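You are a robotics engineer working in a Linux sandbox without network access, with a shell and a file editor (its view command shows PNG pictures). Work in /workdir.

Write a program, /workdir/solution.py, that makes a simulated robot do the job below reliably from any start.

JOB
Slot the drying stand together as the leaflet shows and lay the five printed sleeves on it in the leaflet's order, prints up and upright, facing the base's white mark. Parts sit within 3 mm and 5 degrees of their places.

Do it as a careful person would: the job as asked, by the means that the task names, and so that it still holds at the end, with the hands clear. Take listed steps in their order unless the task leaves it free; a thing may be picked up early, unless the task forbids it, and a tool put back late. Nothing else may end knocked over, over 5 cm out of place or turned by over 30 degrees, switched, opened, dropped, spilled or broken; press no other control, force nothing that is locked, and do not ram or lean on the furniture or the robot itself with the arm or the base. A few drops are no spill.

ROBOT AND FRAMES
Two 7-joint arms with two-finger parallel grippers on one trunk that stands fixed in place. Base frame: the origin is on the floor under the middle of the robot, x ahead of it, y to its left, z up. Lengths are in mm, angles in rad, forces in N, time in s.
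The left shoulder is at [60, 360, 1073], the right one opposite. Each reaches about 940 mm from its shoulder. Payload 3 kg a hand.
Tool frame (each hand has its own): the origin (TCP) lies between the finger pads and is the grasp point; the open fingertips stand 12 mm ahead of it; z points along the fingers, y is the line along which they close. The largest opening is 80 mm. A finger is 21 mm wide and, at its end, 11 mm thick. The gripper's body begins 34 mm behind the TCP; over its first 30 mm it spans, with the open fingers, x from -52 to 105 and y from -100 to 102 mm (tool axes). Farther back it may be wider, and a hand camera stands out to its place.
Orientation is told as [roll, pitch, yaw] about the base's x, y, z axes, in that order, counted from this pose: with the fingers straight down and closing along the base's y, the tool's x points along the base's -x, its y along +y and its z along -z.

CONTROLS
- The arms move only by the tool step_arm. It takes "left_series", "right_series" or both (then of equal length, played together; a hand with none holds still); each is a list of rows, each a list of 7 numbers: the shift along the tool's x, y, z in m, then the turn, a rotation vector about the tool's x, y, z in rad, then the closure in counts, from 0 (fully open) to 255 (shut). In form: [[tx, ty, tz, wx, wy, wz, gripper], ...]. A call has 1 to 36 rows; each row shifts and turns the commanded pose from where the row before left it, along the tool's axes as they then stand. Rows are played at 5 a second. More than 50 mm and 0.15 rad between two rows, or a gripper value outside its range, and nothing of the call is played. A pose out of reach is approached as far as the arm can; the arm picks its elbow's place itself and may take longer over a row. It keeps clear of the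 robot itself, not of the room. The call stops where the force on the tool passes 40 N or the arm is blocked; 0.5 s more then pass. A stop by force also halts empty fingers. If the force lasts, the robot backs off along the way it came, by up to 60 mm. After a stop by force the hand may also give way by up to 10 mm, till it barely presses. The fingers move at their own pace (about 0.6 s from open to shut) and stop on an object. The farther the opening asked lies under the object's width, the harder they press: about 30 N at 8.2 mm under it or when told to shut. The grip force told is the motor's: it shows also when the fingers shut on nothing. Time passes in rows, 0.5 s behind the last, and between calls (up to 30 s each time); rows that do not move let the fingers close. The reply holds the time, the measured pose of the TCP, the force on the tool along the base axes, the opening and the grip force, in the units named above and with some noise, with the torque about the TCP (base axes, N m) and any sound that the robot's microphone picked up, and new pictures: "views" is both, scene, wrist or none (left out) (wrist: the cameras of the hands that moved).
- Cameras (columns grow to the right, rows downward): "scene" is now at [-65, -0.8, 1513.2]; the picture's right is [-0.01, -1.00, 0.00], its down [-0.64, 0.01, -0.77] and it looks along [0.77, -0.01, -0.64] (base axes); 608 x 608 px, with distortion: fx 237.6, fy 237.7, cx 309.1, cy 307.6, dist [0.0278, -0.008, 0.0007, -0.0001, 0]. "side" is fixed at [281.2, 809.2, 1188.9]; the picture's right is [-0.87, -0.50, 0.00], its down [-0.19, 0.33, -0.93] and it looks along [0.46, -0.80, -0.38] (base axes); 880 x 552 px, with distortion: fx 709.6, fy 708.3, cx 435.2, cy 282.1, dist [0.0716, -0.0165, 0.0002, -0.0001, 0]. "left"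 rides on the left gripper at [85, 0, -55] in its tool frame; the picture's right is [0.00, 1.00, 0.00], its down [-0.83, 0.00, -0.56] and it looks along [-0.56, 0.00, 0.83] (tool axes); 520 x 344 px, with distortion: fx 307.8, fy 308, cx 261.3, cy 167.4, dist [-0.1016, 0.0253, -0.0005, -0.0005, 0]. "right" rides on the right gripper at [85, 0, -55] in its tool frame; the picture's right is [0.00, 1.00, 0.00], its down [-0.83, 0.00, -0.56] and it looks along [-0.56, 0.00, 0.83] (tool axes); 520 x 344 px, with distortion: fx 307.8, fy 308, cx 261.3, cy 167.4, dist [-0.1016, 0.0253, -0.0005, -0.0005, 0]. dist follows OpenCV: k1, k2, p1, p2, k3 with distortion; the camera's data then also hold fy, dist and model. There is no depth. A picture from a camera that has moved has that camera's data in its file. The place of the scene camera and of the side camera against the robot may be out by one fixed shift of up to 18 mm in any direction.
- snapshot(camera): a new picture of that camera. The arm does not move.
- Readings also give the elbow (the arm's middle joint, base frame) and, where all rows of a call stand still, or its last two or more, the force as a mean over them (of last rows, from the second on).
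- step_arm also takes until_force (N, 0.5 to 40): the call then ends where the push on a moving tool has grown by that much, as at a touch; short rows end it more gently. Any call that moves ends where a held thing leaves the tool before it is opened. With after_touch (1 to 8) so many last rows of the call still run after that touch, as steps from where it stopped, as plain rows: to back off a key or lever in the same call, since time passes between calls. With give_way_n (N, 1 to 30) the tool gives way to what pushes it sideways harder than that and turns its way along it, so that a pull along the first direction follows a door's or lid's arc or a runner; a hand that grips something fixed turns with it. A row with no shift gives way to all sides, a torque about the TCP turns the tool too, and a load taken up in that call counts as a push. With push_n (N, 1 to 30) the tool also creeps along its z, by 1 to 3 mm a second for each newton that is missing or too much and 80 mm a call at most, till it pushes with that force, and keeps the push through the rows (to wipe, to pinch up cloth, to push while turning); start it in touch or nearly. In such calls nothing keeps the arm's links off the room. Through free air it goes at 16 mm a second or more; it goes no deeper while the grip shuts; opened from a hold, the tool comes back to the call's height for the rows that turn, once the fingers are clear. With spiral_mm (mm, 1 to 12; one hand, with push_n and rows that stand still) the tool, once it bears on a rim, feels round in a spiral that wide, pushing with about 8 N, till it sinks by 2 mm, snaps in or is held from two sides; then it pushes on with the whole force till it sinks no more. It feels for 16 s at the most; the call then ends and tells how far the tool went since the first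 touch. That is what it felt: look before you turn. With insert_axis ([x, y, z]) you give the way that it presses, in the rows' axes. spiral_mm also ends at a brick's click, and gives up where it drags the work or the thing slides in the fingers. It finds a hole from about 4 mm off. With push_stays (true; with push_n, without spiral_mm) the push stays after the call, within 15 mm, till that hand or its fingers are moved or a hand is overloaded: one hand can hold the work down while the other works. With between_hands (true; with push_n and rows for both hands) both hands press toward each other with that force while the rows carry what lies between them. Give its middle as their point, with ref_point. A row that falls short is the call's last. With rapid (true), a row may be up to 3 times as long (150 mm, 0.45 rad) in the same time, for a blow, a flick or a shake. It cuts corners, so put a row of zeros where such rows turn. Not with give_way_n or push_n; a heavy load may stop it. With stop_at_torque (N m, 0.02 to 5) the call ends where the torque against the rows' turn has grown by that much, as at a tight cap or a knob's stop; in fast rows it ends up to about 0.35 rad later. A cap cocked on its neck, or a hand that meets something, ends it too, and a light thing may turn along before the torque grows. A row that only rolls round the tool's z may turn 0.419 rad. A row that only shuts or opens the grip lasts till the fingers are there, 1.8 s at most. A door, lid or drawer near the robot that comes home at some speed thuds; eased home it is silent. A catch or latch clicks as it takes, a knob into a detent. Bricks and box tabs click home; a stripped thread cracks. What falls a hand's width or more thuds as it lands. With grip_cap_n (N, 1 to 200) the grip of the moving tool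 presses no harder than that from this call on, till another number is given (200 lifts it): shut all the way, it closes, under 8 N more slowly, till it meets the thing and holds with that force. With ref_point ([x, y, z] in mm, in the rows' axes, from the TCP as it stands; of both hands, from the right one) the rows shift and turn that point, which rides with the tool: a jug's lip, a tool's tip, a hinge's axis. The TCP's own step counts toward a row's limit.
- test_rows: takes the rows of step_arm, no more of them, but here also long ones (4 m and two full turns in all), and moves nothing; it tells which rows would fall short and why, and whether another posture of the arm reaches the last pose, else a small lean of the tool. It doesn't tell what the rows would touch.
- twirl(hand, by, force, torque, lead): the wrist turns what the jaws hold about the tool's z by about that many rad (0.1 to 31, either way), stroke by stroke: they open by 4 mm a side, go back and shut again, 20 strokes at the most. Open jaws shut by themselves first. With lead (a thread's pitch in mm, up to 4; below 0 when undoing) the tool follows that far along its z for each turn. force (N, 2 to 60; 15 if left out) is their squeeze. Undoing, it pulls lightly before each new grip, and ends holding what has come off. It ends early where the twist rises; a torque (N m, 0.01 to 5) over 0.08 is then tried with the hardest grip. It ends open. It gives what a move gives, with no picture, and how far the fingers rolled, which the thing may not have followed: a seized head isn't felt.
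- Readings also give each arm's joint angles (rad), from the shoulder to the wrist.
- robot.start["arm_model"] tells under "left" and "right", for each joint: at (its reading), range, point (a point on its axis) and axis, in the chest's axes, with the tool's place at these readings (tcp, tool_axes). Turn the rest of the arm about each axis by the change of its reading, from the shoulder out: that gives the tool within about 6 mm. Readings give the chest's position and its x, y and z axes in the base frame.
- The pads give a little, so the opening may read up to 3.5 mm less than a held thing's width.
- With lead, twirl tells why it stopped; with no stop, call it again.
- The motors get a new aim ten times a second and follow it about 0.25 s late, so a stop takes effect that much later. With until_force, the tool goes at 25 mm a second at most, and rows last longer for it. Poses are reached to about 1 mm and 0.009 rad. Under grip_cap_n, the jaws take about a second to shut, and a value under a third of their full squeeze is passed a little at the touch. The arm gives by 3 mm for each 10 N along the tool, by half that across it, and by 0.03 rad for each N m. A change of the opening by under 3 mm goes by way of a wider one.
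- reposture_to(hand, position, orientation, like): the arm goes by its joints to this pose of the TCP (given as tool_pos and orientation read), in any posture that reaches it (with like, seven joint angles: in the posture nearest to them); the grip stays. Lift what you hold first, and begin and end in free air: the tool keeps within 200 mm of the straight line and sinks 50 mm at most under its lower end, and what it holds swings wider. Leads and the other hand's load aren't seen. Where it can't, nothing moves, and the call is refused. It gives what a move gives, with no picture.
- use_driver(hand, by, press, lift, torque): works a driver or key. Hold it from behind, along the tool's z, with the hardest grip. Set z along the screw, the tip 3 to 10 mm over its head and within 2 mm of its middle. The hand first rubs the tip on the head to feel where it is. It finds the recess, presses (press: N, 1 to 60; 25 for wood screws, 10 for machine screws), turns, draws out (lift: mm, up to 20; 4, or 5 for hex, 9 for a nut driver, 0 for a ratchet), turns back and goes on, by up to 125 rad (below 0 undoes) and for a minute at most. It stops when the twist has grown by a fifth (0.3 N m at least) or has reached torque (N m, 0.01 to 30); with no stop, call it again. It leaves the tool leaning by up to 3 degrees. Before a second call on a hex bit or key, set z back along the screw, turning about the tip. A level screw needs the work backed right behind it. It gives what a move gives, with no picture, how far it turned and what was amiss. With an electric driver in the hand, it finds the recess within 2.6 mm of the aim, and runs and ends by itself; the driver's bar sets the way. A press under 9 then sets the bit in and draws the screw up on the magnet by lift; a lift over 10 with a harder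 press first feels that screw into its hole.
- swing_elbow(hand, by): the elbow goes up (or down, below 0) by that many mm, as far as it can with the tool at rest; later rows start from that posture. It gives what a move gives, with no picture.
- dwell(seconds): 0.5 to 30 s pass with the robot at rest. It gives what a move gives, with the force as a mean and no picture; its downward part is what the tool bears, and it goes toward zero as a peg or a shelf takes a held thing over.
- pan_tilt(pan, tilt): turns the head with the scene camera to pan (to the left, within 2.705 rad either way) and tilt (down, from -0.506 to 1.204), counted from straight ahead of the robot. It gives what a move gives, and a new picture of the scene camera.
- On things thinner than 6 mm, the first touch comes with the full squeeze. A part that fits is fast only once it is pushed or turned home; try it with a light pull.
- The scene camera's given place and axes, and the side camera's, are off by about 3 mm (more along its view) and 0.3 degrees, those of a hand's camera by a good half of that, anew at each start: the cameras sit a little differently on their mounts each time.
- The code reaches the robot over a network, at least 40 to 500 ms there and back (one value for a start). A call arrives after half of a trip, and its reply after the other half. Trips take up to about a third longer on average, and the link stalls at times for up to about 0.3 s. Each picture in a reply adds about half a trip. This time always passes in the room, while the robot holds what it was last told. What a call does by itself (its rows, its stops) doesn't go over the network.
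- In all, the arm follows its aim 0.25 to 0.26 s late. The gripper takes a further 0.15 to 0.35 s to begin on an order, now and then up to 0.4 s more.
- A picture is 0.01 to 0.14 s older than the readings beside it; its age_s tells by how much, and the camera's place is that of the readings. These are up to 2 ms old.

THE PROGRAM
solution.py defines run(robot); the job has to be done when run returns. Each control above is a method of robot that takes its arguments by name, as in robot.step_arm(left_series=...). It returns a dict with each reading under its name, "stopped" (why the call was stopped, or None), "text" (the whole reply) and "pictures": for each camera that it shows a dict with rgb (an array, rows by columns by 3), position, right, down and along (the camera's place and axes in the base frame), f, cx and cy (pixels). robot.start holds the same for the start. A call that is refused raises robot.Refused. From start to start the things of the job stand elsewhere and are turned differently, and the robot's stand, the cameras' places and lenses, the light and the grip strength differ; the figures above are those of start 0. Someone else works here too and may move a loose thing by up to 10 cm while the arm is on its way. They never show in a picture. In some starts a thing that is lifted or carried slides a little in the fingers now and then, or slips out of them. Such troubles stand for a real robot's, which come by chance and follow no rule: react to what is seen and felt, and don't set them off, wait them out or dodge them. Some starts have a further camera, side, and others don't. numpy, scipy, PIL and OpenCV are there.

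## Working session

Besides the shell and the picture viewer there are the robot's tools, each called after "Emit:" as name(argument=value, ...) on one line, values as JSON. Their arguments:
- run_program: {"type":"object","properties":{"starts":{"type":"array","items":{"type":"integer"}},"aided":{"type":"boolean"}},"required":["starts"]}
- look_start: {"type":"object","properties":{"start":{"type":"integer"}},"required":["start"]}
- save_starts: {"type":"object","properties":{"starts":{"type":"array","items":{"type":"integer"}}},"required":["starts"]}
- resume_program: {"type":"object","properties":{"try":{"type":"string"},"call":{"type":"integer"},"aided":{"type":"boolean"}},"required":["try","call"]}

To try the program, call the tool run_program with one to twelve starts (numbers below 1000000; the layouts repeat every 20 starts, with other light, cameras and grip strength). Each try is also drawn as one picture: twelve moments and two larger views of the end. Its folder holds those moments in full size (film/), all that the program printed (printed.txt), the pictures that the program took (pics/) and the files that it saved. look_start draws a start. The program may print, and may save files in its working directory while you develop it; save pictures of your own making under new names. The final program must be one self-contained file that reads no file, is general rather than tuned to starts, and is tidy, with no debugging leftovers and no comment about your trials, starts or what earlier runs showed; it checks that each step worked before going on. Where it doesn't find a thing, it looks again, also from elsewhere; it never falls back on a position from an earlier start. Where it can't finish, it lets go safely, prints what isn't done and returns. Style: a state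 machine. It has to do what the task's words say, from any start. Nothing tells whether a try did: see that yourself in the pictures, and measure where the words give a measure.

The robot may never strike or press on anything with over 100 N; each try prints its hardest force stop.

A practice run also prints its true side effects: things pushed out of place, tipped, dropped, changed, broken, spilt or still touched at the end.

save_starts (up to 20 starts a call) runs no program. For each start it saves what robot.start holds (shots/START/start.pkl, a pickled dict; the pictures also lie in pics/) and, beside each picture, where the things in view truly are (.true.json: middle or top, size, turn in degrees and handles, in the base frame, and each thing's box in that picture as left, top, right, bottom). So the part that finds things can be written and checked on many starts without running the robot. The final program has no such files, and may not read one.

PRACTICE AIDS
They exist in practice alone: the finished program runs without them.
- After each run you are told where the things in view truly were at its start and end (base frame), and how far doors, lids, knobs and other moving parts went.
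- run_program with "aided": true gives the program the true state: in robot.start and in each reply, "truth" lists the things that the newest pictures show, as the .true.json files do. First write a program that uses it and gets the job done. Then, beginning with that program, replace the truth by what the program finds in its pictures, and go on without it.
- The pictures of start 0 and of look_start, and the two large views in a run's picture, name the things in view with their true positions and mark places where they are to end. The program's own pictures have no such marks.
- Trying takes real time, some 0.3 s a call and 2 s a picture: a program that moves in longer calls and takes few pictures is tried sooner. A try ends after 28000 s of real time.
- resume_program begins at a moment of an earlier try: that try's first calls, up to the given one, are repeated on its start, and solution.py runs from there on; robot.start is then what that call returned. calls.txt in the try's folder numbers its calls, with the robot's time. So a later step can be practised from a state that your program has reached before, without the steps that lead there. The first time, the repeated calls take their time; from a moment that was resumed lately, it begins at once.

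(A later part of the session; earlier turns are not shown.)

```bash
cd /workdir && sed -n 1,520p solution.py
```

```text
"""Builds the drying stand and lays the printed sleeves on it.

Every part has a small solid model.  Its pose comes from fitting the model's edges to the
pictures of the two hand cameras, which are first calibrated on the stand's base.  A state
machine picks, carries, seats and checks one part after the other, in the leaflet's order.
Lengths are in mm, angles in rad, poses are 4 x 4 matrices in the robot's base frame.
"""
import contextlib
import functools
import itertools
from collections import namedtuple
from enum import Enum

import cv2
import numpy as np
from scipy.fft import fft2, ifft2
from scipy.spatial.transform import Rotation

# ---------------------------------------------------------------------------- poses

UP = np.array([0.0, 0.0, 1.0])


def pose(rotation=np.eye(3), position=(0, 0, 0)):
    matrix = np.eye(4)
    matrix[:3, :3] = rotation
    matrix[:3, 3] = position
    return matrix


def shift(x=0.0, y=0.0, z=0.0):
    return pose(position=(x, y, z))


def turn(axis, angle):
    return pose(Rotation.from_euler(axis, angle).as_matrix())


HALF_TURN = turn("z", np.pi)


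def inverse(matrix):
    return pose(matrix[:3, :3].T, -matrix[:3, :3].T @ matrix[:3, 3])


def apply(matrix, points):
    return np.asarray(points, float) @ matrix[:3, :3].T + matrix[:3, 3]


def from_twist(twist):
    return pose(Rotation.from_rotvec(twist[3:]).as_matrix(), twist[:3])


def to_twist(matrix):
    return np.r_[matrix[:3, 3], Rotation.from_matrix(matrix[:3, :3]).as_rotvec()]


def apart(first, second):
    """Distance and angle between two poses."""
    twist = to_twist(inverse(first) @ second)
    return np.linalg.norm(twist[:3]), np.linalg.norm(twist[3:])


def heading(matrix):
    return np.arctan2(matrix[1, 0], matrix[0, 0])


def unit(vectors):
    return vectors / np.maximum(np.linalg.norm(vectors, axis=-1, keepdims=True), 1e-9)


def wrap(angle):
    return (angle + np.pi) % (2 * np.pi) - np.pi


# ---------------------------------------------------------------------------- solid models

class Shape:
    """A counter-clockwise outline in the x-z plane, drawn out along y, with lines printed on top."""

    CELL, BORDER = 0.5, 40.0

    def __init__(self, outline, width, prints=(), spacing=3.0):
        outline = np.array(outline, float)
        self.low = np.array([outline[:, 0].min(), -width / 2, outline[:, 1].min()])
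        self.high = np.array([outline[:, 0].max(), width / 2, outline[:, 1].max()])
        self.middle, self.radius = (self.low + self.high) / 2, np.linalg.norm(self.high - self.low) / 2
        self._sample_edges(outline, width, prints, spacing)
        self._map_distances(outline)

    def _sample_edges(self, outline, width, prints, spacing):
        """Points on all edges, each with its two faces' normals and the spans of those faces."""
        corners = np.insert(outline, 1, 0.0, axis=1)
        runs = np.roll(corners, -1, axis=0) - corners
        normals = unit(np.cross(runs, [0.0, 1.0, 0.0])) * -1
        across = np.array([0.0, 1.0, 0.0])
        depth = min(20.0, self.high[2] - self.low[2])
        edges = []
        for i, (corner, run, normal) in enumerate(zip(corners, runs, normals)):
            for side in (-across, across):
                edges.append((corner + side * width / 2, run, normal, side, -side * width, -normal * depth))
            edges.append((corner - across * width / 2, across * width, normal, normals[i - 1], run, -runs[i - 1]))
        for line in prints:
            line = np.insert(np.array(line, float), 2, self.high[2], axis=1)
            for start, run in zip(line[:-1], np.diff(line, axis=0)):
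                span = 20 * unit(np.cross(run, UP))
                edges.append((start, run, UP, UP, span, -span))
        rows = []
        for index, (start, run, *faces) in enumerate(edges):
            count = int(np.linalg.norm(run) / spacing + 0.3)
            rows += [np.r_[index, start + run * (k + 0.5) / count, unit(run), np.ravel(faces)] for k in range(count)]
        rows = np.array(rows)
        self.edge = rows[:, 0].astype(int)
        self.points, self.tangents = rows[:, 1:4], rows[:, 4:7]
        self.normals, self.spans = rows[:, 7:13].reshape(-1, 2, 3), rows[:, 13:19].reshape(-1, 2, 3)

    def section(self, x, breadth):
        """The bottom and the top of the outline over a stretch along it."""
        first, last = np.round((x + np.array([-breadth, breadth]) / 2 - self.origin[0]) / self.CELL).astype(int)
        return self.origin[1] + self.CELL * np.flatnonzero(self.distances[:, first:last].min(axis=1) <= 0)[[0, -1]]

    def _map_distances(self, outline):
        self.origin = self.low[::2] - self.BORDER
        size = ((self.high[::2] + self.BORDER - self.origin) / self.CELL).astype(int) + 1
        inside = np.zeros(size[::-1], np.uint8)
        cv2.fillPoly(inside, [np.round((outline - self.origin) / self.CELL).astype(np.int32)], 1)
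        outer, inner = (cv2.distanceTransform(mask, cv2.DIST_L2, 5) for mask in (1 - inside, inside))
        self.distances = (outer - np.maximum(inner - 1, 0)) * self.CELL

    def distance(self, points):
        """Signed distance of points in the shape's frame from its surface."""
        cell = np.round((points[..., ::2] - self.origin) / self.CELL).astype(int)
        rows, columns = self.distances.shape
        mapped = np.clip(cell, 0, (columns - 1, rows - 1))
        flat = self.distances[mapped[..., 1], mapped[..., 0]] + self.CELL * np.abs(cell - mapped).max(axis=-1)
        side = np.abs(points[..., 1]) - self.high[1]
        return np.where((flat > 0) & (side > 0), np.hypot(flat, side), np.maximum(flat, side))

    def hides(self, eye, points, margin):
        """Which lines of sight from the eye to the points pass the shape nearer than the margin."""
        runs = eye - points
        runs = np.where(np.abs(runs) < 1e-6, 1e-6, runs)
        first, second = (self.low - margin - points) / runs, (self.high + margin - points) / runs
        enter = np.maximum(np.minimum(first, second).max(axis=1), 0.0)
        leave = np.minimum(np.maximum(first, second).min(axis=1), 1.0)
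        hidden = enter < leave
        if hidden.any():
            along = enter[hidden, None] + (leave - enter)[hidden, None] * np.linspace(0.02, 0.98, 20)
            probes = points[hidden, None] + along[..., None] * runs[hidden, None]
            hidden[hidden] = self.distance(probes).min(axis=1) < margin
        return hidden


def box(length, width, bottom, top, **options):
    half = length / 2
    return Shape([(-half, bottom), (half, bottom), (half, top), (-half, top)], width, **options)


def rectangle(x, y, length, width):
    corners = ((-1, -1), (1, -1), (1, 1), (-1, 1), (-1, -1))
    return [(x + i * length / 2, y + j * width / 2) for i, j in corners]


def circle(x, y, radius):
    return [(x + radius * np.cos(a), y + radius * np.sin(a)) for a in np.linspace(0, 2 * np.pi, 25)]


def notches(places, level, depth):
    """Outline points of chamfered notches, cut upward (depth > 0) or downward from an edge."""
    way = np.sign(depth)
    profile = ((-7.1, 0), (-5.1, 2 * way), (-5.1, depth), (5.1, depth), (5.1, 2 * way), (7.1, 0))
    return [(x + way * along, level + up) for x in places for along, up in profile]


SLAT_THICKNESS = 9.0
SLOTS = (100.0, 0.0, -100.0)
TAB_DEPTH = 11.5
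VALLEYS = 84.7 - 50.0 * np.arange(5)
VALLEY_HEIGHT = 33.5
SLOPE = np.radians(30)
BASE_HEIGHT = 27.0
MARK = (0.0, -125.0, 90.0, 14.0)

BASE = box(296, 270, -BASE_HEIGHT, 0, prints=[rectangle(0, y, 121.0, 10.0) for y in SLOTS] + [rectangle(*MARK)])
BEARER = Shape([(-148, TAB_DEPTH), (-60, TAB_DEPTH), (-60, 1.5), (-58.5, 0), (58.5, 0), (60, 1.5), (60, TAB_DEPTH),
                (148, TAB_DEPTH), (148, 47.5), *notches((133, 70, -70, -133), 47.5, -16), (-148, 47.5)], SLAT_THICKNESS)
RAIL = Shape([(-135, 0), *notches(SLOTS[::-1], 0, 12), (135, 0), (135, 55.5), (122.8, 55.5),
              *[point for x in VALLEYS[:-1] for point in ((x, VALLEY_HEIGHT), (x - 12.5, VALLEY_HEIGHT + 21.65))],
              (VALLEYS[-1], VALLEY_HEIGHT), (-121.8, 44.7), (-135, 44.7)], SLAT_THICKNESS)
GUARD = Shape([(-135, 0), *notches(SLOTS[::-1], 0, 12), (135, 0), (135, 48), (127, 56), (-127, 56), (-135, 48)],
              SLAT_THICKNESS)
PRINT_MIDDLE = 8.0
SLEEVE = box(250, 44, 0, 3, prints=[np.add(line, (PRINT_MIDDLE, 0)) for side in (-1, 1) for line in (
    [(-92, 17.8 * side), (92, 17.8 * side)], [(100.1 * side, -9), (100.1 * side, 9)], circle(79 * side, 0, 14))])
PANEL = (126.0, -105.5, 76.0, 70.0)
LEAFLET = box(420, 300, -3, 0, spacing=8, prints=[rectangle(*PANEL)] + [[(-200, y), (200, y)] for y in (119, 31.5, -56)]
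              + [[(x, -56), (x, 119)] for x in (-100.5, 0, 100.5)])
LEAFLET_LEAN = np.radians(62)


class Body:
    """A shape at a pose."""

    def __init__(self, name, shape, place):
        self.name, self.shape, self.pose = name, shape, place

    @property
    def middle(self):
        return apply(self.pose, self.shape.middle)

    @property
    def points(self):
        return apply(self.pose, self.shape.points)

    def at(self, place):
        return Body(self.name, self.shape, place)

    def distance(self, points):
        return self.shape.distance(apply(inverse(self.pose), points))

    def hides(self, eye, points, margin):
        back = inverse(self.pose)
        return self.shape.hides(apply(back, eye), apply(back, points), margin)


class Cluster:
    """The shape of bodies that move as one, in the frame of the first."""

    def __init__(self, bodies):
        self.members = [body.at(inverse(bodies[0].pose) @ body.pose) for body in bodies]
        self.points = np.vstack([member.points for member in self.members])
        self.tangents, self.normals, self.spans = (
            np.concatenate([getattr(member.shape, name) @ member.pose[:3, :3].T for member in self.members])
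            for name in ("tangents", "normals", "spans"))

    def hides(self, eye, points, margin):
        return np.any([member.hides(eye, points, margin) for member in self.members], axis=0)


FINGER = Shape([(0, 12), (0, -36), (32, -36), (32, -32), (11, 12)], 21)
BUMP = Shape([(0, 16), (0, 11), (11, 11), (11, 16)], 21)
PALM = Shape([(-24, -34), (-32, -64), (-32, -104), (32, -104), (32, -64), (24, -34)], 204, spacing=8)
WRIST = box(100, 100, -290, -104, spacing=8)
HAND_BOX = box(26, 30, -80, -34, spacing=8)
HAND_CAMERA = box(36, 30, -84, -46, spacing=8)


def gripper(tool, opening):
    """The solids of a hand at a tool pose; the hand's own camera comes last."""
    fingers = [Body("finger", FINGER, tool @ turn("z", side * np.pi / 2) @ shift(opening / 2)) for side in (-1, 1)]
    return fingers + [Body("palm", PALM, tool), Body("wrist", WRIST, tool), Body("box", HAND_BOX, tool @ shift(-40)),
                      Body("camera", HAND_CAMERA, tool @ shift(88))]


def gap(bodies, others):
    """The least distance between two groups of bodies."""
    pairs = [(a, b) for a in bodies for b in others
             if a.distance(b.middle) < b.shape.radius + 30 and b.distance(a.middle) < a.shape.radius + 30]
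    return min([30.0] + [min(a.distance(b.points).min(), b.distance(a.points).min()) for a, b in pairs])


# ---------------------------------------------------------------------------- pictures and model fitting

def sample(image, pixels):
    flat = pixels.reshape(-1, 2).astype(np.float32)
    padded = np.vstack([flat, np.zeros((-len(flat) % 1024, 2), np.float32)]).reshape(-1, 1024, 2)
    values = cv2.remap(image, padded, None, cv2.INTER_LINEAR, borderMode=cv2.BORDER_REPLICATE)
    return values.reshape(padded.shape[0] * 1024, -1)[:len(flat)].reshape(*pixels.shape[:-1], -1)


class Mount:
    """A camera's two fixed errors: a bias of its told place in the base frame, and its seat on the mount."""

    PLAY = np.array([3.0, 3.0, 3.0, 0.006, 0.006, 0.006])

    def __init__(self):
        self.bias, self.seat = np.eye(4), np.eye(4)

    def place(self, told):
        return pose(self.bias[:3, :3].T @ told[:3, :3], told[:3, 3] - self.bias[:3, 3]) @ self.seat


class View:
    """A picture with its lens, its place and the robot's solids that stand in the way."""

    def __init__(self, picture, mount, blockers=(), shrink=1):
        self.picture, self.mount, self.blockers = picture, mount, list(blockers)
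        axes = np.column_stack([picture["right"], picture["down"], picture["along"]])
        self.told = pose(Rotation.from_matrix(axes).as_matrix(), picture["position"])
        self.focal = np.array([picture["f"], picture.get("fy", picture["f"])]) / shrink
        self.centre = (np.array([picture["cx"], picture["cy"]]) + 0.5) / shrink - 0.5
        self.lens = np.array(picture.get("dist", np.zeros(5)), float)
        self.rgb = cv2.resize(np.float32(picture["rgb"]), None, fx=1 / shrink, fy=1 / shrink,
                              interpolation=cv2.INTER_AREA)
        self.size = np.array(self.rgb.shape[1::-1])
        self.blurred = functools.lru_cache(4)(functools.partial(cv2.GaussianBlur, self.rgb, (0, 0)))
        self.slopes = [cv2.Sobel(self.blurred(0.6), cv2.CV_32F, 1 - k, k, scale=1 / 8) for k in (0, 1)]
        self.faint = 0.8 + 2.0 * np.percentile(np.linalg.norm(self.slopes[0], axis=2), 30)

    @property
    def pose(self):
        return self.mount.place(self.told)

    def close_up(self):
        """The view with coarser pixels, which suit a thing right under the camera."""
        return View(self.picture, self.mount, self.blockers, shrink=3)

    def pixels(self, seen):
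        """Pixels of points given in the camera's frame."""
        depth = np.maximum(seen[..., 2], 1.0)
        x, y = np.clip(seen[..., 0] / depth, -1.8, 1.8), np.clip(seen[..., 1] / depth, -1.8, 1.8)
        k1, k2, p1, p2, k3 = self.lens
        r2 = x * x + y * y
        radial = 1 + r2 * (k1 + r2 * (k2 + r2 * k3))
        bent = [x * radial + 2 * p1 * x * y + p2 * (r2 + 2 * x * x),
                y * radial + p1 * (r2 + 2 * y * y) + 2 * p2 * x * y]
        return np.stack(bent, axis=-1) * self.focal + self.centre

    def project(self, points):
        return self.pixels(apply(inverse(self.pose), points))

    def shows(self, pixels, border=4):
        return np.all((pixels > border) & (pixels < self.size - 1 - border), axis=-1)

    def rays(self, pixels):
        matrix = np.array([[self.focal[0], 0, self.centre[0]], [0, self.focal[1], self.centre[1]], [0, 0, 1]])
        flat = cv2.undistortPoints(np.reshape(pixels, (-1, 1, 2)).astype(float), matrix, self.lens).reshape(-1, 2)
        return unit(np.c_[flat, np.ones(len(flat))] @ self.pose[:3, :3].T)

    def clear(self, points, others=()):
        """Which points lie in the picture with nothing known in front of them."""
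        free = self.shows(self.project(points))
        for bodies, margin in ((others, 1.2), (self.blockers, 4.0)):
            for body in bodies:
                free[free] = ~body.hides(self.pose[:3, 3], points[free], margin)
        return free

    def contrast(self, pixels, normals):
        """Strength of the picture's edges that run square to the normals."""
        along_x, along_y = (sample(slope, pixels) for slope in self.slopes)
        square = along_x * normals[..., :1] + along_y * normals[..., 1:]
        slanted = along_y * normals[..., :1] - along_x * normals[..., 1:]
        return np.maximum(np.linalg.norm(square, axis=-1) - 0.5 * np.linalg.norm(slanted, axis=-1), 0)


def visible_edges(view, body, others):
    """The indices of the body's edge points that the view shows, and how far to trust each."""
    shape = body.shape
    eye = apply(inverse(body.pose), view.pose[:3, 3])
    facing = np.einsum("nkj,nj->nk", shape.normals, eye - shape.points) > 0
    index = np.flatnonzero(facing.any(axis=1))
    index = index[view.clear(apply(body.pose, shape.points[index]), [b for b in others if b is not body])]
    index = index[~shape.hides(eye, shape.points[index] + 0.6 * shape.normals[index].sum(axis=1), 0.0)]
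    pixels, normals = edge_pixels(view, body, index)
    far_sides = view.project(apply(body.pose, shape.points[index, None] + shape.spans[index]))
    breadth = np.abs(np.einsum("nkj,nj->nk", far_sides - pixels[:, None], normals))
    breadth = np.where(facing[index], breadth, 99.0).min(axis=1)
    return index, np.clip((breadth - 1.5) / 3.0, 0.15, 1.0)


def edge_pixels(view, body, index):
    points = body.shape.points[index]
    pixels = view.project(apply(body.pose, points))
    along = unit(view.project(apply(body.pose, points + 0.2 * body.shape.tangents[index])) - pixels)
    return pixels, np.stack([-along[:, 1], along[:, 0]], axis=1)


def nearest_edges(view, pixels, normals, reach):
    """For each pixel: how far along its normal the best edge of the picture lies, and its strength."""
    steps = np.arange(-reach - 0.5, reach + 0.51, 0.5)
    line = pixels[:, None] + steps[:, None] * normals[:, None]
    along = np.stack([-normals[:, 1], normals[:, 0]], axis=1)[:, None]
    strength = np.mean([view.contrast(line + k * along, normals[:, None]) for k in (-1, 0, 1)], axis=0)
    before, here, after = strength[:, :-2], strength[:, 1:-1], strength[:, 2:]
    merit = np.sqrt(here) * ((here >= before) & (here > after)) * np.exp(-(steps[1:-1] / reach) ** 2)
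    best = np.arange(len(pixels)), merit.argmax(axis=1)
    bend = np.minimum(before[best] - 2 * here[best] + after[best], -1e-6)
    offset = steps[1:-1][best[1]] + np.clip(0.25 * (before[best] - after[best]) / bend, -0.5, 0.5)
    return offset, np.where(merit[best] > 0, here[best], 0.0)


def fit(views, freedoms, others=(), mounts=(), reaches=(4, 3, 2, 2)):
    """Moves bodies, and the seats of the given mounts, till the models' edges meet the pictures'.

    freedoms gives, for each body, how far it may be off along and about its own axes.
    """
    bodies = list(freedoms)
    scene = bodies + [body for body in others if body not in bodies]
    anchors = [body.pose.copy() for body in bodies] + [np.eye(4)] * len(mounts)
    spread = np.concatenate([*freedoms.values(), *[Mount.PLAY] * len(mounts)])
    stiffness = 1 / np.maximum(spread, 1e-5) ** 2
    for reach in reaches:
        matches = []
        for view, (slot, body) in itertools.product(views, enumerate(bodies)):
            index, trust = visible_edges(view, body, scene)
            if len(index):
                pixels, normals = edge_pixels(view, body, index)
                offset, strength = nearest_edges(view, pixels, normals, reach)
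                trust = trust * np.clip((strength - view.faint) / (3 * view.faint), 0, 1)
                found = pixels + offset[:, None] * normals
                matches.append((view, slot, body.shape.points[index], found, normals, trust))
        for _ in range(3):
            places = [body.pose for body in bodies] + [mount.seat for mount in mounts]
            drift = np.concatenate([to_twist(inverse(a) @ b) for a, b in zip(anchors, places)])
            matrix, pull = np.diag(stiffness), -stiffness * drift
            for view, slot, points, found, normals, trust in matches:
                relative = inverse(view.pose) @ bodies[slot].pose
                seen = apply(relative, points)
                pixels = view.pixels(seen)
                miss = np.sum((found - pixels) * normals, axis=1)
                rate = np.stack([np.sum((view.pixels(seen + 0.01 * axis) - pixels) * normals, axis=1) / 0.01
                                 for axis in np.eye(3)], axis=1)
                local = rate @ relative[:3, :3]
                rows = np.zeros((len(points), len(spread)))
                rows[:, 6 * slot:6 * slot + 6] = np.c_[local, np.cross(points, local)]
                if view.mount in mounts:
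                    column = 6 * (len(bodies) + mounts.index(view.mount))
                    rows[:, column:column + 6] = -np.c_[rate, np.cross(seen, rate)]
                weight = trust / (1 + (miss / (0.25 * reach)) ** 2) ** 2
                matrix += rows.T @ (rows * weight[:, None])
                pull += rows.T @ (weight * miss)
            steps = np.linalg.solve(matrix, pull).reshape(-1, 6)
            for body, step in zip(bodies, steps):
                body.pose = body.pose @ from_twist(step)
            for mount, step in zip(mounts, steps[len(bodies):]):
                mount.seat = mount.seat @ from_twist(step)


def agreement(views, body, others=()):
    """The share of the body's visible edges that the pictures bear out, and how many points that rests on.

    The few edges across a part count as much as the many along it, for they alone fix its place lengthwise.
    """
    met, total = np.zeros(2), np.zeros(2)
    for view in views:
        index, trust = visible_edges(view, body, others)
        if len(index):
            offset, strength = nearest_edges(view, *edge_pixels(view, body, index), 2)
            across = (np.abs(body.shape.tangents[index, 0]) < 0.7).astype(int)
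            met += np.bincount(across, trust * (np.abs(offset) < 0.9) * (strength > view.faint), 2)
            total += np.bincount(across, trust, 2)
    return np.mean((met + 6 * met.sum() / max(total.sum(), 1.0)) / (total + 6)), total.sum()


def direction_field(view, frame, grid, level):
    """The picture's edges as they would lie on a level of the frame: doubled angles of up to unit length."""
    points = apply(frame, np.dstack([grid, np.full(grid.shape[:2], level)]))
    pixels = view.project(points)
    middle = len(grid) // 2
    stride = np.linalg.norm(pixels[middle, middle] - pixels[middle - 1, middle - 1]) / np.sqrt(2)
    flat = sample(view.blurred(round(float(np.clip(0.5 * stride, 0.4, 4.0)), 1)), pixels)
    slope = cv2.Sobel(flat, cv2.CV_32F, 1, 0, scale=1 / 8) + 1j * cv2.Sobel(flat, cv2.CV_32F, 0, 1, scale=1 / 8)
    field = np.sum(slope * slope, axis=2)
    return field / (np.abs(field) + (2 * view.faint + 4) ** 2) * view.shows(pixels, 2)


def search(views, body, frame, reach, angles, cell, count=8):
    """The likeliest poses of a body that may have slid in the frame's x-y plane and turned about its z."""
    shape, rest = body.shape, inverse(frame) @ body.pose
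    eyes = [apply(inverse(body.pose), view.pose[:3, 3]) for view in views]
    facing = np.mean([np.einsum("nkj,nj->nk", shape.normals, eye - shape.points) > 0 for eye in eyes], axis=0) > 0.4
    outward = (shape.normals @ rest[2, :3]) * np.sign(apply(inverse(frame), views[0].pose[:3, 3])[2]) > 0.3
    tangents = shape.tangents @ rest[:3, :3].T
    used = (facing & outward).any(axis=1) & (np.abs(tangents[:, 2]) < 0.6)
    if not used.any():
        return []
    points, tangents = apply(rest, shape.points[used]), tangents[used]
    places, directions = points[:, 0] + 1j * points[:, 1], unit(tangents[:, :2]) @ [1j, -1]
    crossing = np.abs(shape.tangents[used, 0]) < 0.5
    weights = np.where(crossing, np.sqrt(np.clip(np.sum(~crossing) / max(np.sum(crossing), 1), 1, 9)), 1.0)
    levels = np.round(points[:, 2] / (3 * cell)).astype(int)

    size = cv2.getOptimalDFTSize(int(2 * (reach + np.abs(places).max()) / cell) + 2)
    steps = (np.arange(size) - size // 2) * cell
    grid = np.dstack(np.meshgrid(steps, steps))
    spectra = {level: fft2(sum(direction_field(view, frame, grid, points[levels == level, 2].mean())
                               for view in views).astype(np.complex64)) for level in set(levels)}
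    best, best_angle = np.full((size, size), -np.inf, np.float32), np.zeros((size, size))
    for angle in angles:
        turned, total = places * np.exp(1j * angle) / cell, 0
        rows, columns = np.round(turned.imag).astype(int), np.round(turned.real).astype(int)
        marks = weights * (directions * np.exp(1j * angle)) ** 2
        for level, spectrum in spectra.items():
            kernel, here = np.zeros((size, size), np.complex64), levels == level
            np.add.at(kernel, (rows[here], columns[here]), marks[here])
            total = total + spectrum * np.conj(fft2(kernel))
        score = ifft2(total).real
        best_angle[score > best] = angle
        best = np.maximum(best, score)
    best[np.linalg.norm(grid, axis=2) > reach] = -np.inf
    peaks = np.flatnonzero((best == cv2.dilate(best, np.ones((5, 5)))) & (best > 0))
    peaks = peaks[np.argsort(-best.flat[peaks])[:count]]
    return [(best.flat[i] / weights.sum() / len(views),
             frame @ shift(*grid.reshape(-1, 2)[i]) @ turn("z", best_angle.flat[i]) @ rest) for i in peaks]


class Strokes:
    """The straight edges in a picture that no known body accounts for."""

    def __init__(self, view, known):
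        self.view, self.eye = view, view.pose[:3, 3]
        explained = np.zeros(view.rgb.shape[:2], np.float32)
        for body in known:
            for pixel in view.project(body.points[visible_edges(view, body, known)[0]]):
                cv2.circle(explained, np.round(pixel).astype(int), 2, 1, -1)
        channels = [np.uint8(255 * (view.rgb[..., k] / 255) ** 0.6) for k in (0, 2)]
        found = [cv2.createLineSegmentDetector().detect(channel)[0] for channel in channels]
        ends = np.concatenate([lines for lines in found if lines is not None]).reshape(-1, 2, 2)
        ends = ends[sample(explained, np.linspace(ends[:, 0], ends[:, 1], 12)).mean(axis=(0, 2)) < 0.7]
        self.rays = view.rays(ends).reshape(-1, 2, 3)[np.linalg.norm(ends[:, 1] - ends[:, 0], axis=1) > 18]
        layers = np.ones((12, *explained.shape), np.uint8)
        for start, end in ends:
            direction = np.arctan2(*(end - start)[::-1]) * 12 / np.pi
            for layer in (np.floor(direction), np.ceil(direction)):
                cv2.line(layers[int(layer) % 12], np.round(start).astype(int), np.round(end).astype(int), 0)
        self.distances = np.array([cv2.distanceTransform(layer, cv2.DIST_L2, 3) for layer in layers])

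    def support(self, points, tangents, tolerance):
        """How well strokes that run the same way meet points of edges in space, from 0 to 1."""
        pixels = self.view.project(points)
```

Emit:
run_program(starts=[169,170,171,172,173,174,175,176,177,179,180])

```text
start 169: the program ran to its end; ended at 681 s after 434 calls; force stops 0; side effects: none; picture: runs/032_start169/film.png
truly, at the start (base frame, mm): stand base middle [497.0, -46.0, 753.0], turned -86.0 degrees; cross bearer middle [512.0, 224.0, 772.0], turned 0.0 degrees; cross bearer middle [512.0, 188.0, 772.0], turned 0.0 degrees; cross bearer middle [512.0, 152.0, 772.0], turned 0.0 degrees; toothed rail middle [512.0, 296.0, 776.0], turned 0.0 degrees; side guard middle [512.0, 368.0, 776.0], turned 0.0 degrees; toothed rail middle [512.0, 260.0, 776.0], turned 0.0 degrees; side guard middle [512.0, 332.0, 776.0], turned 0.0 degrees; orange printed sleeve middle [592.0, -387.0, 759.0], turned -92.0 degrees; green printed sleeve middle [388.0, -379.0, 759.0], turned -92.0 degrees; purple printed sleeve middle [660.0, -389.0, 759.0], turned -92.0 degrees; red printed sleeve middle [524.0, -384.0, 759.0], turned -92.0 degrees; blue printed sleeve middle [456.0, -381.0, 759.0], turned -92.0 degrees; slat board middle [512.0, 260.0, 749.0], turned -90.0 degrees; sleeve board middle [524.0, -384.0, 749.0], turned -92.0 degrees; leaflet middle [824.0, -38.0, 873.0], turned -87.0 degrees
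truly, at the end (base frame, mm): stand base middle [496.0, -45.0, 753.0], turned -86.0 degrees; cross bearer middle [397.0, -53.0, 779.0], turned -86.0 degrees; cross bearer middle [496.0, -45.0, 779.0], turned -86.0 degrees; cross bearer middle [596.0, -38.0, 779.0], turned -86.0 degrees; toothed rail middle [502.0, -115.0, 803.0], turned 4.0 degrees; side guard middle [507.0, -178.0, 803.0], turned 4.0 degrees; toothed rail middle [491.0, 24.0, 803.0], turned 4.0 degrees; side guard middle [486.0, 87.0, 803.0], turned 4.0 degrees; orange printed sleeve middle [400.0, -54.0, 821.0], turned -86.0 degrees; green printed sleeve middle [450.0, -50.0, 821.0], turned -86.0 degrees; purple printed sleeve middle [500.0, -46.0, 821.0], turned -86.0 degrees; red printed sleeve middle [549.0, -42.0, 821.0], turned -86.0 degrees; blue printed sleeve middle [599.0, -38.0, 821.0], turned -86.0 degrees; sleeve board middle [524.0, -384.0, 749.0], turned -92.0 degrees; slat board middle [512.0, 260.0, 749.0], turned -90.0 degrees; green t-shirt middle [548.0, 587.0, 766.0]
all done

start 170: the program ran to its end; ended at 862 s after 502 calls; force stops 0; side effects: none; picture: runs/032_start170/film.png
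truly, at the start (base frame, mm): stand base middle [595.0, 147.0, 753.0], turned -92.0 degrees; cross bearer middle [603.0, 422.0, 772.0], turned -1.0 degrees; cross bearer middle [602.0, 386.0, 772.0], turned -1.0 degrees; cross bearer middle [602.0, 350.0, 772.0], turned -1.0 degrees; toothed rail middle [604.0, 494.0, 776.0], turned -1.0 degrees; side guard middle [605.0, 566.0, 776.0], turned -1.0 degrees; toothed rail middle [603.0, 458.0, 776.0], turned -1.0 degrees; side guard middle [605.0, 530.0, 776.0], turned -1.0 degrees; orange printed sleeve middle [702.0, -182.0, 759.0], turned -95.0 degrees; green printed sleeve middle [499.0, -162.0, 759.0], turned -95.0 degrees; purple printed sleeve middle [769.0, -188.0, 759.0], turned -95.0 degrees; red printed sleeve middle [634.0, -175.0, 759.0], turned -95.0 degrees; blue printed sleeve middle [566.0, -169.0, 759.0], turned -95.0 degrees; sleeve board middle [634.0, -175.0, 749.0], turned -95.0 degrees; slat board middle [603.0, 458.0, 749.0], turned -91.0 degrees; leaflet middle [949.0, 137.0, 873.0], turned -89.0 degrees
truly, at the end (base frame, mm): stand base middle [595.0, 147.0, 753.0], turned -92.0 degrees; cross bearer middle [495.0, 150.0, 779.0], turned 88.0 degrees; cross bearer middle [595.0, 147.0, 779.0], turned -92.0 degrees; cross bearer middle [695.0, 145.0, 779.0], turned -92.0 degrees; toothed rail middle [593.0, 78.0, 803.0], turned -2.0 degrees; side guard middle [592.0, 15.0, 803.0], turned -2.0 degrees; toothed rail middle [597.0, 217.0, 803.0], turned -1.0 degrees; side guard middle [599.0, 280.0, 803.0], turned -2.0 degrees; orange printed sleeve middle [498.0, 148.0, 821.0], turned -92.0 degrees; green printed sleeve middle [548.0, 148.0, 821.0], turned -92.0 degrees; purple printed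 sleeve middle [598.0, 147.0, 821.0], turned -92.0 degrees; red printed sleeve middle [648.0, 145.0, 821.0], turned -92.0 degrees; blue printed sleeve middle [698.0, 144.0, 821.0], turned -92.0 degrees; slat board middle [604.0, 458.0, 749.0], turned -91.0 degrees
carry: the bearer has left the fingers
carry: the bearer has left the fingers
all done

start 171: the program ran to its end; ended at 840 s after 525 calls; force stops 0; side effects: none; picture: runs/032_start171/film.png
truly, at the start (base frame, mm): stand base middle [565.0, 96.0, 753.0], turned -86.0 degrees; cross bearer middle [562.0, 374.0, 772.0], turned 0.0 degrees; cross bearer middle [562.0, 338.0, 772.0], turned 0.0 degrees; cross bearer middle [562.0, 302.0, 772.0], turned 0.0 degrees; toothed rail middle [562.0, 446.0, 776.0], turned 0.0 degrees; side guard middle [562.0, 518.0, 776.0], turned 0.0 degrees; toothed rail middle [562.0, 410.0, 776.0], turned 0.0 degrees; side guard middle [562.0, 482.0, 776.0], turned 0.0 degrees; orange printed sleeve middle [658.0, -210.0, 759.0], turned -90.0 degrees; green printed sleeve middle [454.0, -211.0, 759.0], turned -90.0 degrees; purple printed sleeve middle [726.0, -210.0, 759.0], turned -90.0 degrees; red printed sleeve middle [590.0, -210.0, 759.0], turned -90.0 degrees; blue printed sleeve middle [522.0, -210.0, 759.0], turned -90.0 degrees; slat board middle [562.0, 410.0, 749.0], turned -90.0 degrees; sleeve board middle [590.0, -210.0, 749.0], turned -90.0 degrees; leaflet middle [892.0, 74.0, 873.0], turned -95.0 degrees
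truly, at the end (base frame, mm): stand base middle [565.0, 96.0, 753.0], turned -86.0 degrees; cross bearer middle [465.0, 89.0, 779.0], turned -86.0 degrees; cross bearer middle [565.0, 96.0, 779.0], turned -86.0 degrees; cross bearer middle [665.0, 102.0, 779.0], turned -86.0 degrees; toothed rail middle [570.0, 26.0, 803.0], turned 4.0 degrees; side guard middle [574.0, -37.0, 803.0], turned 4.0 degrees; toothed rail middle [560.0, 166.0, 803.0], turned 4.0 degrees; side guard middle [556.0, 228.0, 803.0], turned 4.0 degrees; orange printed sleeve middle [469.0, 89.0, 821.0], turned -86.0 degrees; green printed sleeve middle [519.0, 92.0, 821.0], turned -86.0 degrees; purple printed sleeve middle [568.0, 94.0, 821.0], turned -86.0 degrees; red printed sleeve middle [618.0, 99.0, 821.0], turned -86.0 degrees; blue printed sleeve middle [668.0, 102.0, 821.0], turned -86.0 degrees; slat board middle [562.0, 410.0, 749.0], turned -90.0 degrees
carry: the bearer has left the fingers
shove: the bearer has to be moved
shove: the bearer has to be moved
all done

start 172: the program ran to its end; ended at 682 s after 429 calls; force stops 0; side effects: none; picture: runs/032_start172/film.png
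truly, at the start (base frame, mm): stand base middle [591.0, 154.0, 753.0], turned -90.0 degrees; cross bearer middle [577.0, 420.0, 772.0], turned -2.0 degrees; cross bearer middle [576.0, 384.0, 772.0], turned -2.0 degrees; cross bearer middle [575.0, 348.0, 772.0], turned -2.0 degrees; toothed rail middle [579.0, 492.0, 776.0], turned -2.0 degrees; side guard middle [581.0, 564.0, 776.0], turned -2.0 degrees; toothed rail middle [578.0, 456.0, 776.0], turned -2.0 degrees; side guard middle [580.0, 528.0, 776.0], turned -2.0 degrees; orange printed sleeve middle [629.0, -162.0, 759.0], turned -85.0 degrees; green printed sleeve middle [426.0, -181.0, 759.0], turned -85.0 degrees; purple printed sleeve middle [697.0, -155.0, 759.0], turned -85.0 degrees; red printed sleeve middle [562.0, -168.0, 759.0], turned -85.0 degrees; blue printed sleeve middle [494.0, -175.0, 759.0], turned -85.0 degrees; sleeve board middle [562.0, -168.0, 749.0], turned -85.0 degrees; leaflet middle [913.0, 137.0, 873.0], turned -90.0 degrees; slat board middle [578.0, 456.0, 749.0], turned -92.0 degrees
truly, at the end (base frame, mm): stand base middle [591.0, 154.0, 753.0], turned -90.0 degrees; cross bearer middle [491.0, 154.0, 779.0], turned -90.0 degrees; cross bearer middle [591.0, 154.0, 779.0], turned -90.0 degrees; cross bearer middle [691.0, 154.0, 779.0], turned -90.0 degrees; toothed rail middle [590.0, 84.0, 803.0], turned 0.0 degrees; side guard middle [590.0, 21.0, 803.0], turned 0.0 degrees; toothed rail middle [591.0, 224.0, 803.0], turned 0.0 degrees; side guard middle [592.0, 287.0, 803.0], turned 0.0 degrees; orange printed sleeve middle [494.0, 154.0, 821.0], turned -90.0 degrees; green printed sleeve middle [544.0, 153.0, 821.0], turned -90.0 degrees; purple printed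 sleeve middle [594.0, 154.0, 821.0], turned -90.0 degrees; red printed sleeve middle [644.0, 153.0, 821.0], turned -90.0 degrees; blue printed sleeve middle [694.0, 153.0, 821.0], turned -90.0 degrees; slat board middle [578.0, 456.0, 749.0], turned -92.0 degrees
all done

start 173: the program ran to its end; ended at 803 s after 455 calls; force stops 0; side effects: none; picture: runs/032_start173/film.png
truly, at the start (base frame, mm): stand base middle [556.0, -6.0, 753.0], turned -86.0 degrees; cross bearer middle [576.0, 271.0, 772.0], turned -2.0 degrees; cross bearer middle [575.0, 235.0, 772.0], turned -2.0 degrees; cross bearer middle [573.0, 199.0, 772.0], turned -2.0 degrees; toothed rail middle [579.0, 343.0, 776.0], turned -2.0 degrees; side guard middle [581.0, 414.0, 776.0], turned -2.0 degrees; toothed rail middle [577.0, 307.0, 776.0], turned -2.0 degrees; side guard middle [580.0, 379.0, 776.0], turned -2.0 degrees; orange printed sleeve middle [617.0, -323.0, 759.0], turned -87.0 degrees; green printed sleeve middle [413.0, -332.0, 759.0], turned -87.0 degrees; purple printed sleeve middle [685.0, -319.0, 759.0], turned -87.0 degrees; red printed sleeve middle [549.0, -326.0, 759.0], turned -87.0 degrees; blue printed sleeve middle [481.0, -329.0, 759.0], turned -87.0 degrees; slat board middle [577.0, 307.0, 749.0], turned -92.0 degrees; sleeve board middle [549.0, -326.0, 749.0], turned -87.0 degrees; leaflet middle [862.0, 23.0, 873.0], turned -91.0 degrees
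truly, at the end (base frame, mm): stand base middle [556.0, -6.0, 753.0], turned -86.0 degrees; cross bearer middle [456.0, -13.0, 779.0], turned -86.0 degrees; cross bearer middle [556.0, -6.0, 779.0], turned -86.0 degrees; cross bearer middle [656.0, 0.0, 779.0], turned -86.0 degrees; toothed rail middle [561.0, -76.0, 803.0], turned 4.0 degrees; side guard middle [564.0, -139.0, 803.0], turned 4.0 degrees; toothed rail middle [551.0, 63.0, 803.0], turned 4.0 degrees; side guard middle [547.0, 126.0, 803.0], turned 4.0 degrees; orange printed sleeve middle [460.0, -13.0, 821.0], turned -86.0 degrees; green printed sleeve middle [510.0, -9.0, 821.0], turned -86.0 degrees; purple printed sleeve middle [559.0, -7.0, 821.0], turned -86.0 degrees; red printed sleeve middle [609.0, -5.0, 821.0], turned -86.0 degrees; blue printed sleeve middle [659.0, 0.0, 821.0], turned -86.0 degrees; sleeve board middle [549.0, -326.0, 749.0], turned -87.0 degrees; slat board middle [577.0, 307.0, 749.0], turned -92.0 degrees
pick: the red has left the fingers
all done

start 174: the program ran to its end; ended at 722 s after 436 calls; force stops 0; side effects: none; picture: runs/032_start174/film.png
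truly, at the start (base frame, mm): stand base middle [517.0, -2.0, 753.0], turned -93.0 degrees; cross bearer middle [512.0, 274.0, 772.0], turned 0.0 degrees; cross bearer middle [512.0, 238.0, 772.0], turned 0.0 degrees; cross bearer middle [512.0, 202.0, 772.0], turned 0.0 degrees; toothed rail middle [512.0, 346.0, 776.0], turned 0.0 degrees; side guard middle [512.0, 418.0, 776.0], turned 0.0 degrees; toothed rail middle [512.0, 310.0, 776.0], turned 0.0 degrees; side guard middle [512.0, 382.0, 776.0], turned 0.0 degrees; orange printed sleeve middle [567.0, -340.0, 759.0], turned -93.0 degrees; green printed sleeve middle [363.0, -330.0, 759.0], turned -93.0 degrees; purple printed sleeve middle [635.0, -343.0, 759.0], turned -93.0 degrees; red printed sleeve middle [499.0, -337.0, 759.0], turned -93.0 degrees; blue printed sleeve middle [431.0, -333.0, 759.0], turned -93.0 degrees; sleeve board middle [499.0, -337.0, 749.0], turned -93.0 degrees; leaflet middle [841.0, -9.0, 873.0], turned -88.0 degrees; slat board middle [512.0, 310.0, 749.0], turned -90.0 degrees
truly, at the end (base frame, mm): stand base middle [515.0, -1.0, 753.0], turned -94.0 degrees; cross bearer middle [415.0, 4.0, 779.0], turned -94.0 degrees; cross bearer middle [515.0, -2.0, 779.0], turned -94.0 degrees; cross bearer middle [615.0, -8.0, 779.0], turned -94.0 degrees; toothed rail middle [510.0, -71.0, 803.0], turned -3.0 degrees; side guard middle [507.0, -135.0, 803.0], turned -3.0 degrees; toothed rail middle [519.0, 68.0, 803.0], turned -3.0 degrees; side guard middle [523.0, 131.0, 803.0], turned -3.0 degrees; orange printed sleeve middle [418.0, 4.0, 821.0], turned -93.0 degrees; green printed sleeve middle [468.0, 1.0, 821.0], turned -93.0 degrees; purple printed sleeve middle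 [518.0, -2.0, 821.0], turned -93.0 degrees; red printed sleeve middle [568.0, -5.0, 821.0], turned -93.0 degrees; blue printed sleeve middle [618.0, -8.0, 821.0], turned -93.0 degrees; sleeve board middle [499.0, -337.0, 749.0], turned -93.0 degrees; slat board middle [512.0, 310.0, 749.0], turned -90.0 degrees
all done

start 175: the program ran to its end; ended at 850 s after 468 calls; force stops 1, the hardest at 40 N; side effects: none; picture: runs/032_start175/film.png
truly, at the start (base frame, mm): stand base middle [480.0, 60.0, 753.0], turned -88.0 degrees; cross bearer middle [462.0, 324.0, 772.0], turned 0.0 degrees; cross bearer middle [462.0, 288.0, 772.0], turned 0.0 degrees; cross bearer middle [462.0, 252.0, 772.0], turned 0.0 degrees; toothed rail middle [462.0, 396.0, 776.0], turned 0.0 degrees; side guard middle [462.0, 468.0, 776.0], turned 0.0 degrees; toothed rail middle [462.0, 360.0, 776.0], turned 0.0 degrees; side guard middle [462.0, 432.0, 776.0], turned 0.0 degrees; orange printed sleeve middle [542.0, -258.0, 759.0], turned -90.0 degrees; green printed sleeve middle [338.0, -260.0, 759.0], turned -90.0 degrees; purple printed sleeve middle [610.0, -258.0, 759.0], turned -90.0 degrees; red printed sleeve middle [474.0, -259.0, 759.0], turned -90.0 degrees; blue printed sleeve middle [406.0, -260.0, 759.0], turned -90.0 degrees; slat board middle [462.0, 360.0, 749.0], turned -90.0 degrees; sleeve board middle [474.0, -259.0, 749.0], turned -90.0 degrees; leaflet middle [793.0, 67.0, 873.0], turned -84.0 degrees
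truly, at the end (base frame, mm): stand base middle [480.0, 60.0, 753.0], turned -88.0 degrees; cross bearer middle [380.0, 56.0, 779.0], turned -88.0 degrees; cross bearer middle [480.0, 60.0, 779.0], turned -88.0 degrees; cross bearer middle [580.0, 64.0, 779.0], turned -88.0 degrees; toothed rail middle [483.0, -10.0, 803.0], turned 2.0 degrees; side guard middle [486.0, -72.0, 803.0], turned 2.0 degrees; toothed rail middle [477.0, 130.0, 803.0], turned 2.0 degrees; side guard middle [474.0, 193.0, 803.0], turned 2.0 degrees; orange printed sleeve middle [383.0, 56.0, 821.0], turned -88.0 degrees; green printed sleeve middle [433.0, 58.0, 821.0], turned -88.0 degrees; purple printed sleeve middle [483.0, 60.0, 821.0], turned -88.0 degrees; red printed sleeve middle [533.0, 60.0, 821.0], turned -88.0 degrees; blue printed sleeve middle [583.0, 63.0, 821.0], turned -88.0 degrees; slat board middle [462.0, 359.0, 749.0], turned -90.0 degrees; sleeve board middle [474.0, -259.0, 749.0], turned -90.0 degrees
all done

start 176: the program ran to its end; ended at 707 s after 463 calls; force stops 0; side effects: none; picture: runs/032_start176/film.png
truly, at the start (base frame, mm): stand base middle [469.0, 64.0, 753.0], turned -89.0 degrees; cross bearer middle [462.0, 324.0, 772.0], turned 0.0 degrees; cross bearer middle [462.0, 288.0, 772.0], turned 0.0 degrees; cross bearer middle [462.0, 252.0, 772.0], turned 0.0 degrees; toothed rail middle [462.0, 396.0, 776.0], turned 0.0 degrees; side guard middle [462.0, 468.0, 776.0], turned 0.0 degrees; toothed rail middle [462.0, 360.0, 776.0], turned 0.0 degrees; side guard middle [462.0, 432.0, 776.0], turned 0.0 degrees; orange printed sleeve middle [523.0, -256.0, 759.0], turned -96.0 degrees; green printed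 sleeve middle [320.0, -236.0, 759.0], turned -96.0 degrees; purple printed sleeve middle [590.0, -263.0, 759.0], turned -96.0 degrees; red printed sleeve middle [455.0, -250.0, 759.0], turned -96.0 degrees; blue printed sleeve middle [387.0, -243.0, 759.0], turned -96.0 degrees; sleeve board middle [455.0, -250.0, 749.0], turned -96.0 degrees; slat board middle [462.0, 360.0, 749.0], turned -90.0 degrees; leaflet middle [781.0, 51.0, 873.0], turned -86.0 degrees
truly, at the end (base frame, mm): stand base middle [469.0, 63.0, 753.0], turned -89.0 degrees; cross bearer middle [369.0, 60.0, 779.0], turned -88.0 degrees; cross bearer middle [469.0, 63.0, 779.0], turned -88.0 degrees; cross bearer middle [569.0, 65.0, 779.0], turned -88.0 degrees; toothed rail middle [471.0, -7.0, 803.0], turned 1.0 degrees; side guard middle [473.0, -70.0, 803.0], turned 1.0 degrees; toothed rail middle [467.0, 133.0, 803.0], turned 1.0 degrees; side guard middle [465.0, 196.0, 803.0], turned 1.0 degrees; orange printed sleeve middle [373.0, 59.0, 821.0], turned -88.0 degrees; green printed sleeve middle [423.0, 60.0, 821.0], turned -88.0 degrees; purple printed sleeve middle [472.0, 62.0, 821.0], turned -88.0 degrees; red printed sleeve middle [522.0, 63.0, 821.0], turned -88.0 degrees; blue printed sleeve middle [572.0, 65.0, 821.0], turned -88.0 degrees; slat board middle [462.0, 359.0, 749.0], turned -90.0 degrees; sleeve board middle [455.0, -250.0, 749.0], turned -96.0 degrees
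all done

start 177: the program ran to its end; ended at 703 s after 432 calls; force stops 0; side effects: none; picture: runs/032_start177/film.png
truly, at the start (base frame, mm): stand base middle [528.0, 102.0, 753.0], turned -90.0 degrees; cross bearer middle [511.0, 373.0, 772.0], turned -2.0 degrees; cross bearer middle [510.0, 337.0, 772.0], turned -2.0 degrees; cross bearer middle [509.0, 301.0, 772.0], turned -2.0 degrees; toothed rail middle [513.0, 445.0, 776.0], turned -2.0 degrees; side guard middle [516.0, 517.0, 776.0], turned -2.0 degrees; toothed rail middle [512.0, 409.0, 776.0], turned -2.0 degrees; side guard middle [514.0, 481.0, 776.0], turned -2.0 degrees; orange printed sleeve middle [575.0, -241.0, 759.0], turned -94.0 degrees; green printed sleeve middle [371.0, -228.0, 759.0], turned -94.0 degrees; purple printed sleeve middle [643.0, -245.0, 759.0], turned -94.0 degrees; red printed sleeve middle [507.0, -236.0, 759.0], turned -94.0 degrees; blue printed sleeve middle [439.0, -232.0, 759.0], turned -94.0 degrees; sleeve board middle [507.0, -236.0, 749.0], turned -94.0 degrees; slat board middle [512.0, 409.0, 749.0], turned -92.0 degrees; leaflet middle [844.0, 127.0, 873.0], turned -86.0 degrees
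truly, at the end (base frame, mm): stand base middle [528.0, 102.0, 753.0], turned -90.0 degrees; cross bearer middle [428.0, 102.0, 779.0], turned -90.0 degrees; cross bearer middle [528.0, 101.0, 779.0], turned -90.0 degrees; cross bearer middle [628.0, 100.0, 779.0], turned -90.0 degrees; toothed rail middle [528.0, 31.0, 803.0], turned 0.0 degrees; side guard middle [528.0, -32.0, 803.0], turned 0.0 degrees; toothed rail middle [529.0, 171.0, 803.0], turned 0.0 degrees; side guard middle [529.0, 234.0, 803.0], turned -1.0 degrees; orange printed sleeve middle [432.0, 101.0, 821.0], turned -91.0 degrees; green printed sleeve middle [482.0, 101.0, 821.0], turned -91.0 degrees; purple printed sleeve middle [532.0, 100.0, 821.0], turned -91.0 degrees; red printed sleeve middle [582.0, 100.0, 821.0], turned -91.0 degrees; blue printed sleeve middle [632.0, 100.0, 821.0], turned -91.0 degrees; slat board middle [512.0, 409.0, 749.0], turned -92.0 degrees; sleeve board middle [507.0, -236.0, 749.0], turned -94.0 degrees
all done

start 179: the program ran to its end; ended at 830 s after 494 calls; force stops 0; side effects: none; picture: runs/032_start179/film.png
truly, at the start (base frame, mm): stand base middle [496.0, 104.0, 753.0], turned -91.0 degrees; cross bearer middle [512.0, 374.0, 772.0], turned 0.0 degrees; cross bearer middle [512.0, 338.0, 772.0], turned 0.0 degrees; cross bearer middle [512.0, 302.0, 772.0], turned 0.0 degrees; toothed rail middle [512.0, 446.0, 776.0], turned 0.0 degrees; side guard middle [512.0, 518.0, 776.0], turned 0.0 degrees; toothed rail middle [512.0, 410.0, 776.0], turned 0.0 degrees; side guard middle [512.0, 482.0, 776.0], turned 0.0 degrees; orange printed sleeve middle [578.0, -230.0, 759.0], turned -99.0 degrees; green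 printed sleeve middle [377.0, -197.0, 759.0], turned -99.0 degrees; purple printed sleeve middle [645.0, -241.0, 759.0], turned -99.0 degrees; red printed sleeve middle [511.0, -219.0, 759.0], turned -99.0 degrees; blue printed sleeve middle [444.0, -208.0, 759.0], turned -99.0 degrees; sleeve board middle [511.0, -219.0, 749.0], turned -99.0 degrees; slat board middle [512.0, 410.0, 749.0], turned -90.0 degrees; leaflet middle [858.0, 99.0, 873.0], turned -84.0 degrees
truly, at the end (base frame, mm): stand base middle [496.0, 104.0, 753.0], turned -91.0 degrees; cross bearer middle [496.0, 104.0, 779.0], turned -91.0 degrees; cross bearer middle [396.0, 106.0, 779.0], turned 89.0 degrees; cross bearer middle [596.0, 102.0, 779.0], turned -91.0 degrees; toothed rail middle [494.0, 33.0, 803.0], turned -1.0 degrees; side guard middle [494.0, -30.0, 803.0], turned -1.0 degrees; toothed rail middle [497.0, 174.0, 803.0], turned -1.0 degrees; side guard middle [498.0, 236.0, 803.0], turned -1.0 degrees; orange printed sleeve middle [399.0, 106.0, 821.0], turned -91.0 degrees; green printed sleeve middle [449.0, 104.0, 821.0], turned -91.0 degrees; purple printed sleeve middle [499.0, 102.0, 821.0], turned -91.0 degrees; red printed sleeve middle [549.0, 102.0, 821.0], turned -91.0 degrees; blue printed sleeve middle [599.0, 101.0, 821.0], turned -91.0 degrees; slat board middle [512.0, 410.0, 749.0], turned -90.0 degrees; sleeve board middle [511.0, -219.0, 749.0], turned -99.0 degrees
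find: no bearer is to be seen
all done

start 180: the program ran to its end; ended at 1895 s after 876 calls; force stops 0; side effects: none; picture: runs/032_start180/film.png
truly, at the start (base frame, mm): stand base middle [730.0, -10.0, 753.0], turned -4.0 degrees; cross bearer middle [762.0, 274.0, 772.0], turned 0.0 degrees; cross bearer middle [762.0, 238.0, 772.0], turned 0.0 degrees; cross bearer middle [762.0, 202.0, 772.0], turned 0.0 degrees; toothed rail middle [762.0, 346.0, 776.0], turned 0.0 degrees; side guard middle [762.0, 418.0, 776.0], turned 0.0 degrees; toothed rail middle [762.0, 310.0, 776.0], turned 0.0 degrees; side guard middle [762.0, 382.0, 776.0], turned 0.0 degrees; orange printed sleeve middle [842.0, -330.0, 759.0], turned -93.0 degrees; green printed sleeve middle [639.0, -319.0, 759.0], turned -93.0 degrees; purple printed sleeve middle [910.0, -334.0, 759.0], turned -93.0 degrees; red printed sleeve middle [774.0, -326.0, 759.0], turned -93.0 degrees; blue printed sleeve middle [707.0, -322.0, 759.0], turned -93.0 degrees; sleeve board middle [774.0, -326.0, 749.0], turned -93.0 degrees; slat board middle [762.0, 310.0, 749.0], turned -90.0 degrees
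truly, at the end (base frame, mm): stand base middle [724.0, -11.0, 753.0], turned -4.0 degrees; cross bearer middle [716.0, -111.0, 779.0], turned -4.0 degrees; cross bearer middle [724.0, -12.0, 779.0], turned -4.0 degrees; cross bearer middle [731.0, 88.0, 779.0], turned -4.0 degrees; toothed rail middle [794.0, -17.0, 803.0], turned 86.0 degrees; side guard middle [857.0, -21.0, 803.0], turned -94.0 degrees; toothed rail middle [654.0, -7.0, 803.0], turned 86.0 degrees; side guard middle [591.0, -2.0, 803.0], turned -94.0 degrees; orange printed sleeve middle [737.0, -323.0, 759.0], turned -93.0 degrees; green printed sleeve middle [639.0, -319.0, 759.0], turned -93.0 degrees; purple printed sleeve middle [856.0, -246.0, 760.0], turned -64.0 degrees; red printed sleeve middle [728.0, 41.0, 821.0], turned -4.0 degrees; blue printed sleeve middle [732.0, 91.0, 821.0], turned -4.0 degrees
shove: the orange has to be moved
shove: the orange has to be moved
shove: the purple has to be moved
seat: the purple does not go in
seat: the purple does not go in
seat: the purple does not go in
put_back: the purple has left the fingers
find: no purple is to be seen
find: no purple is to be seen
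find: no purple is to be seen
find: no purple is to be seen
find: no purple is to be seen
too many setbacks in a row
not done: purple, green, orange
```

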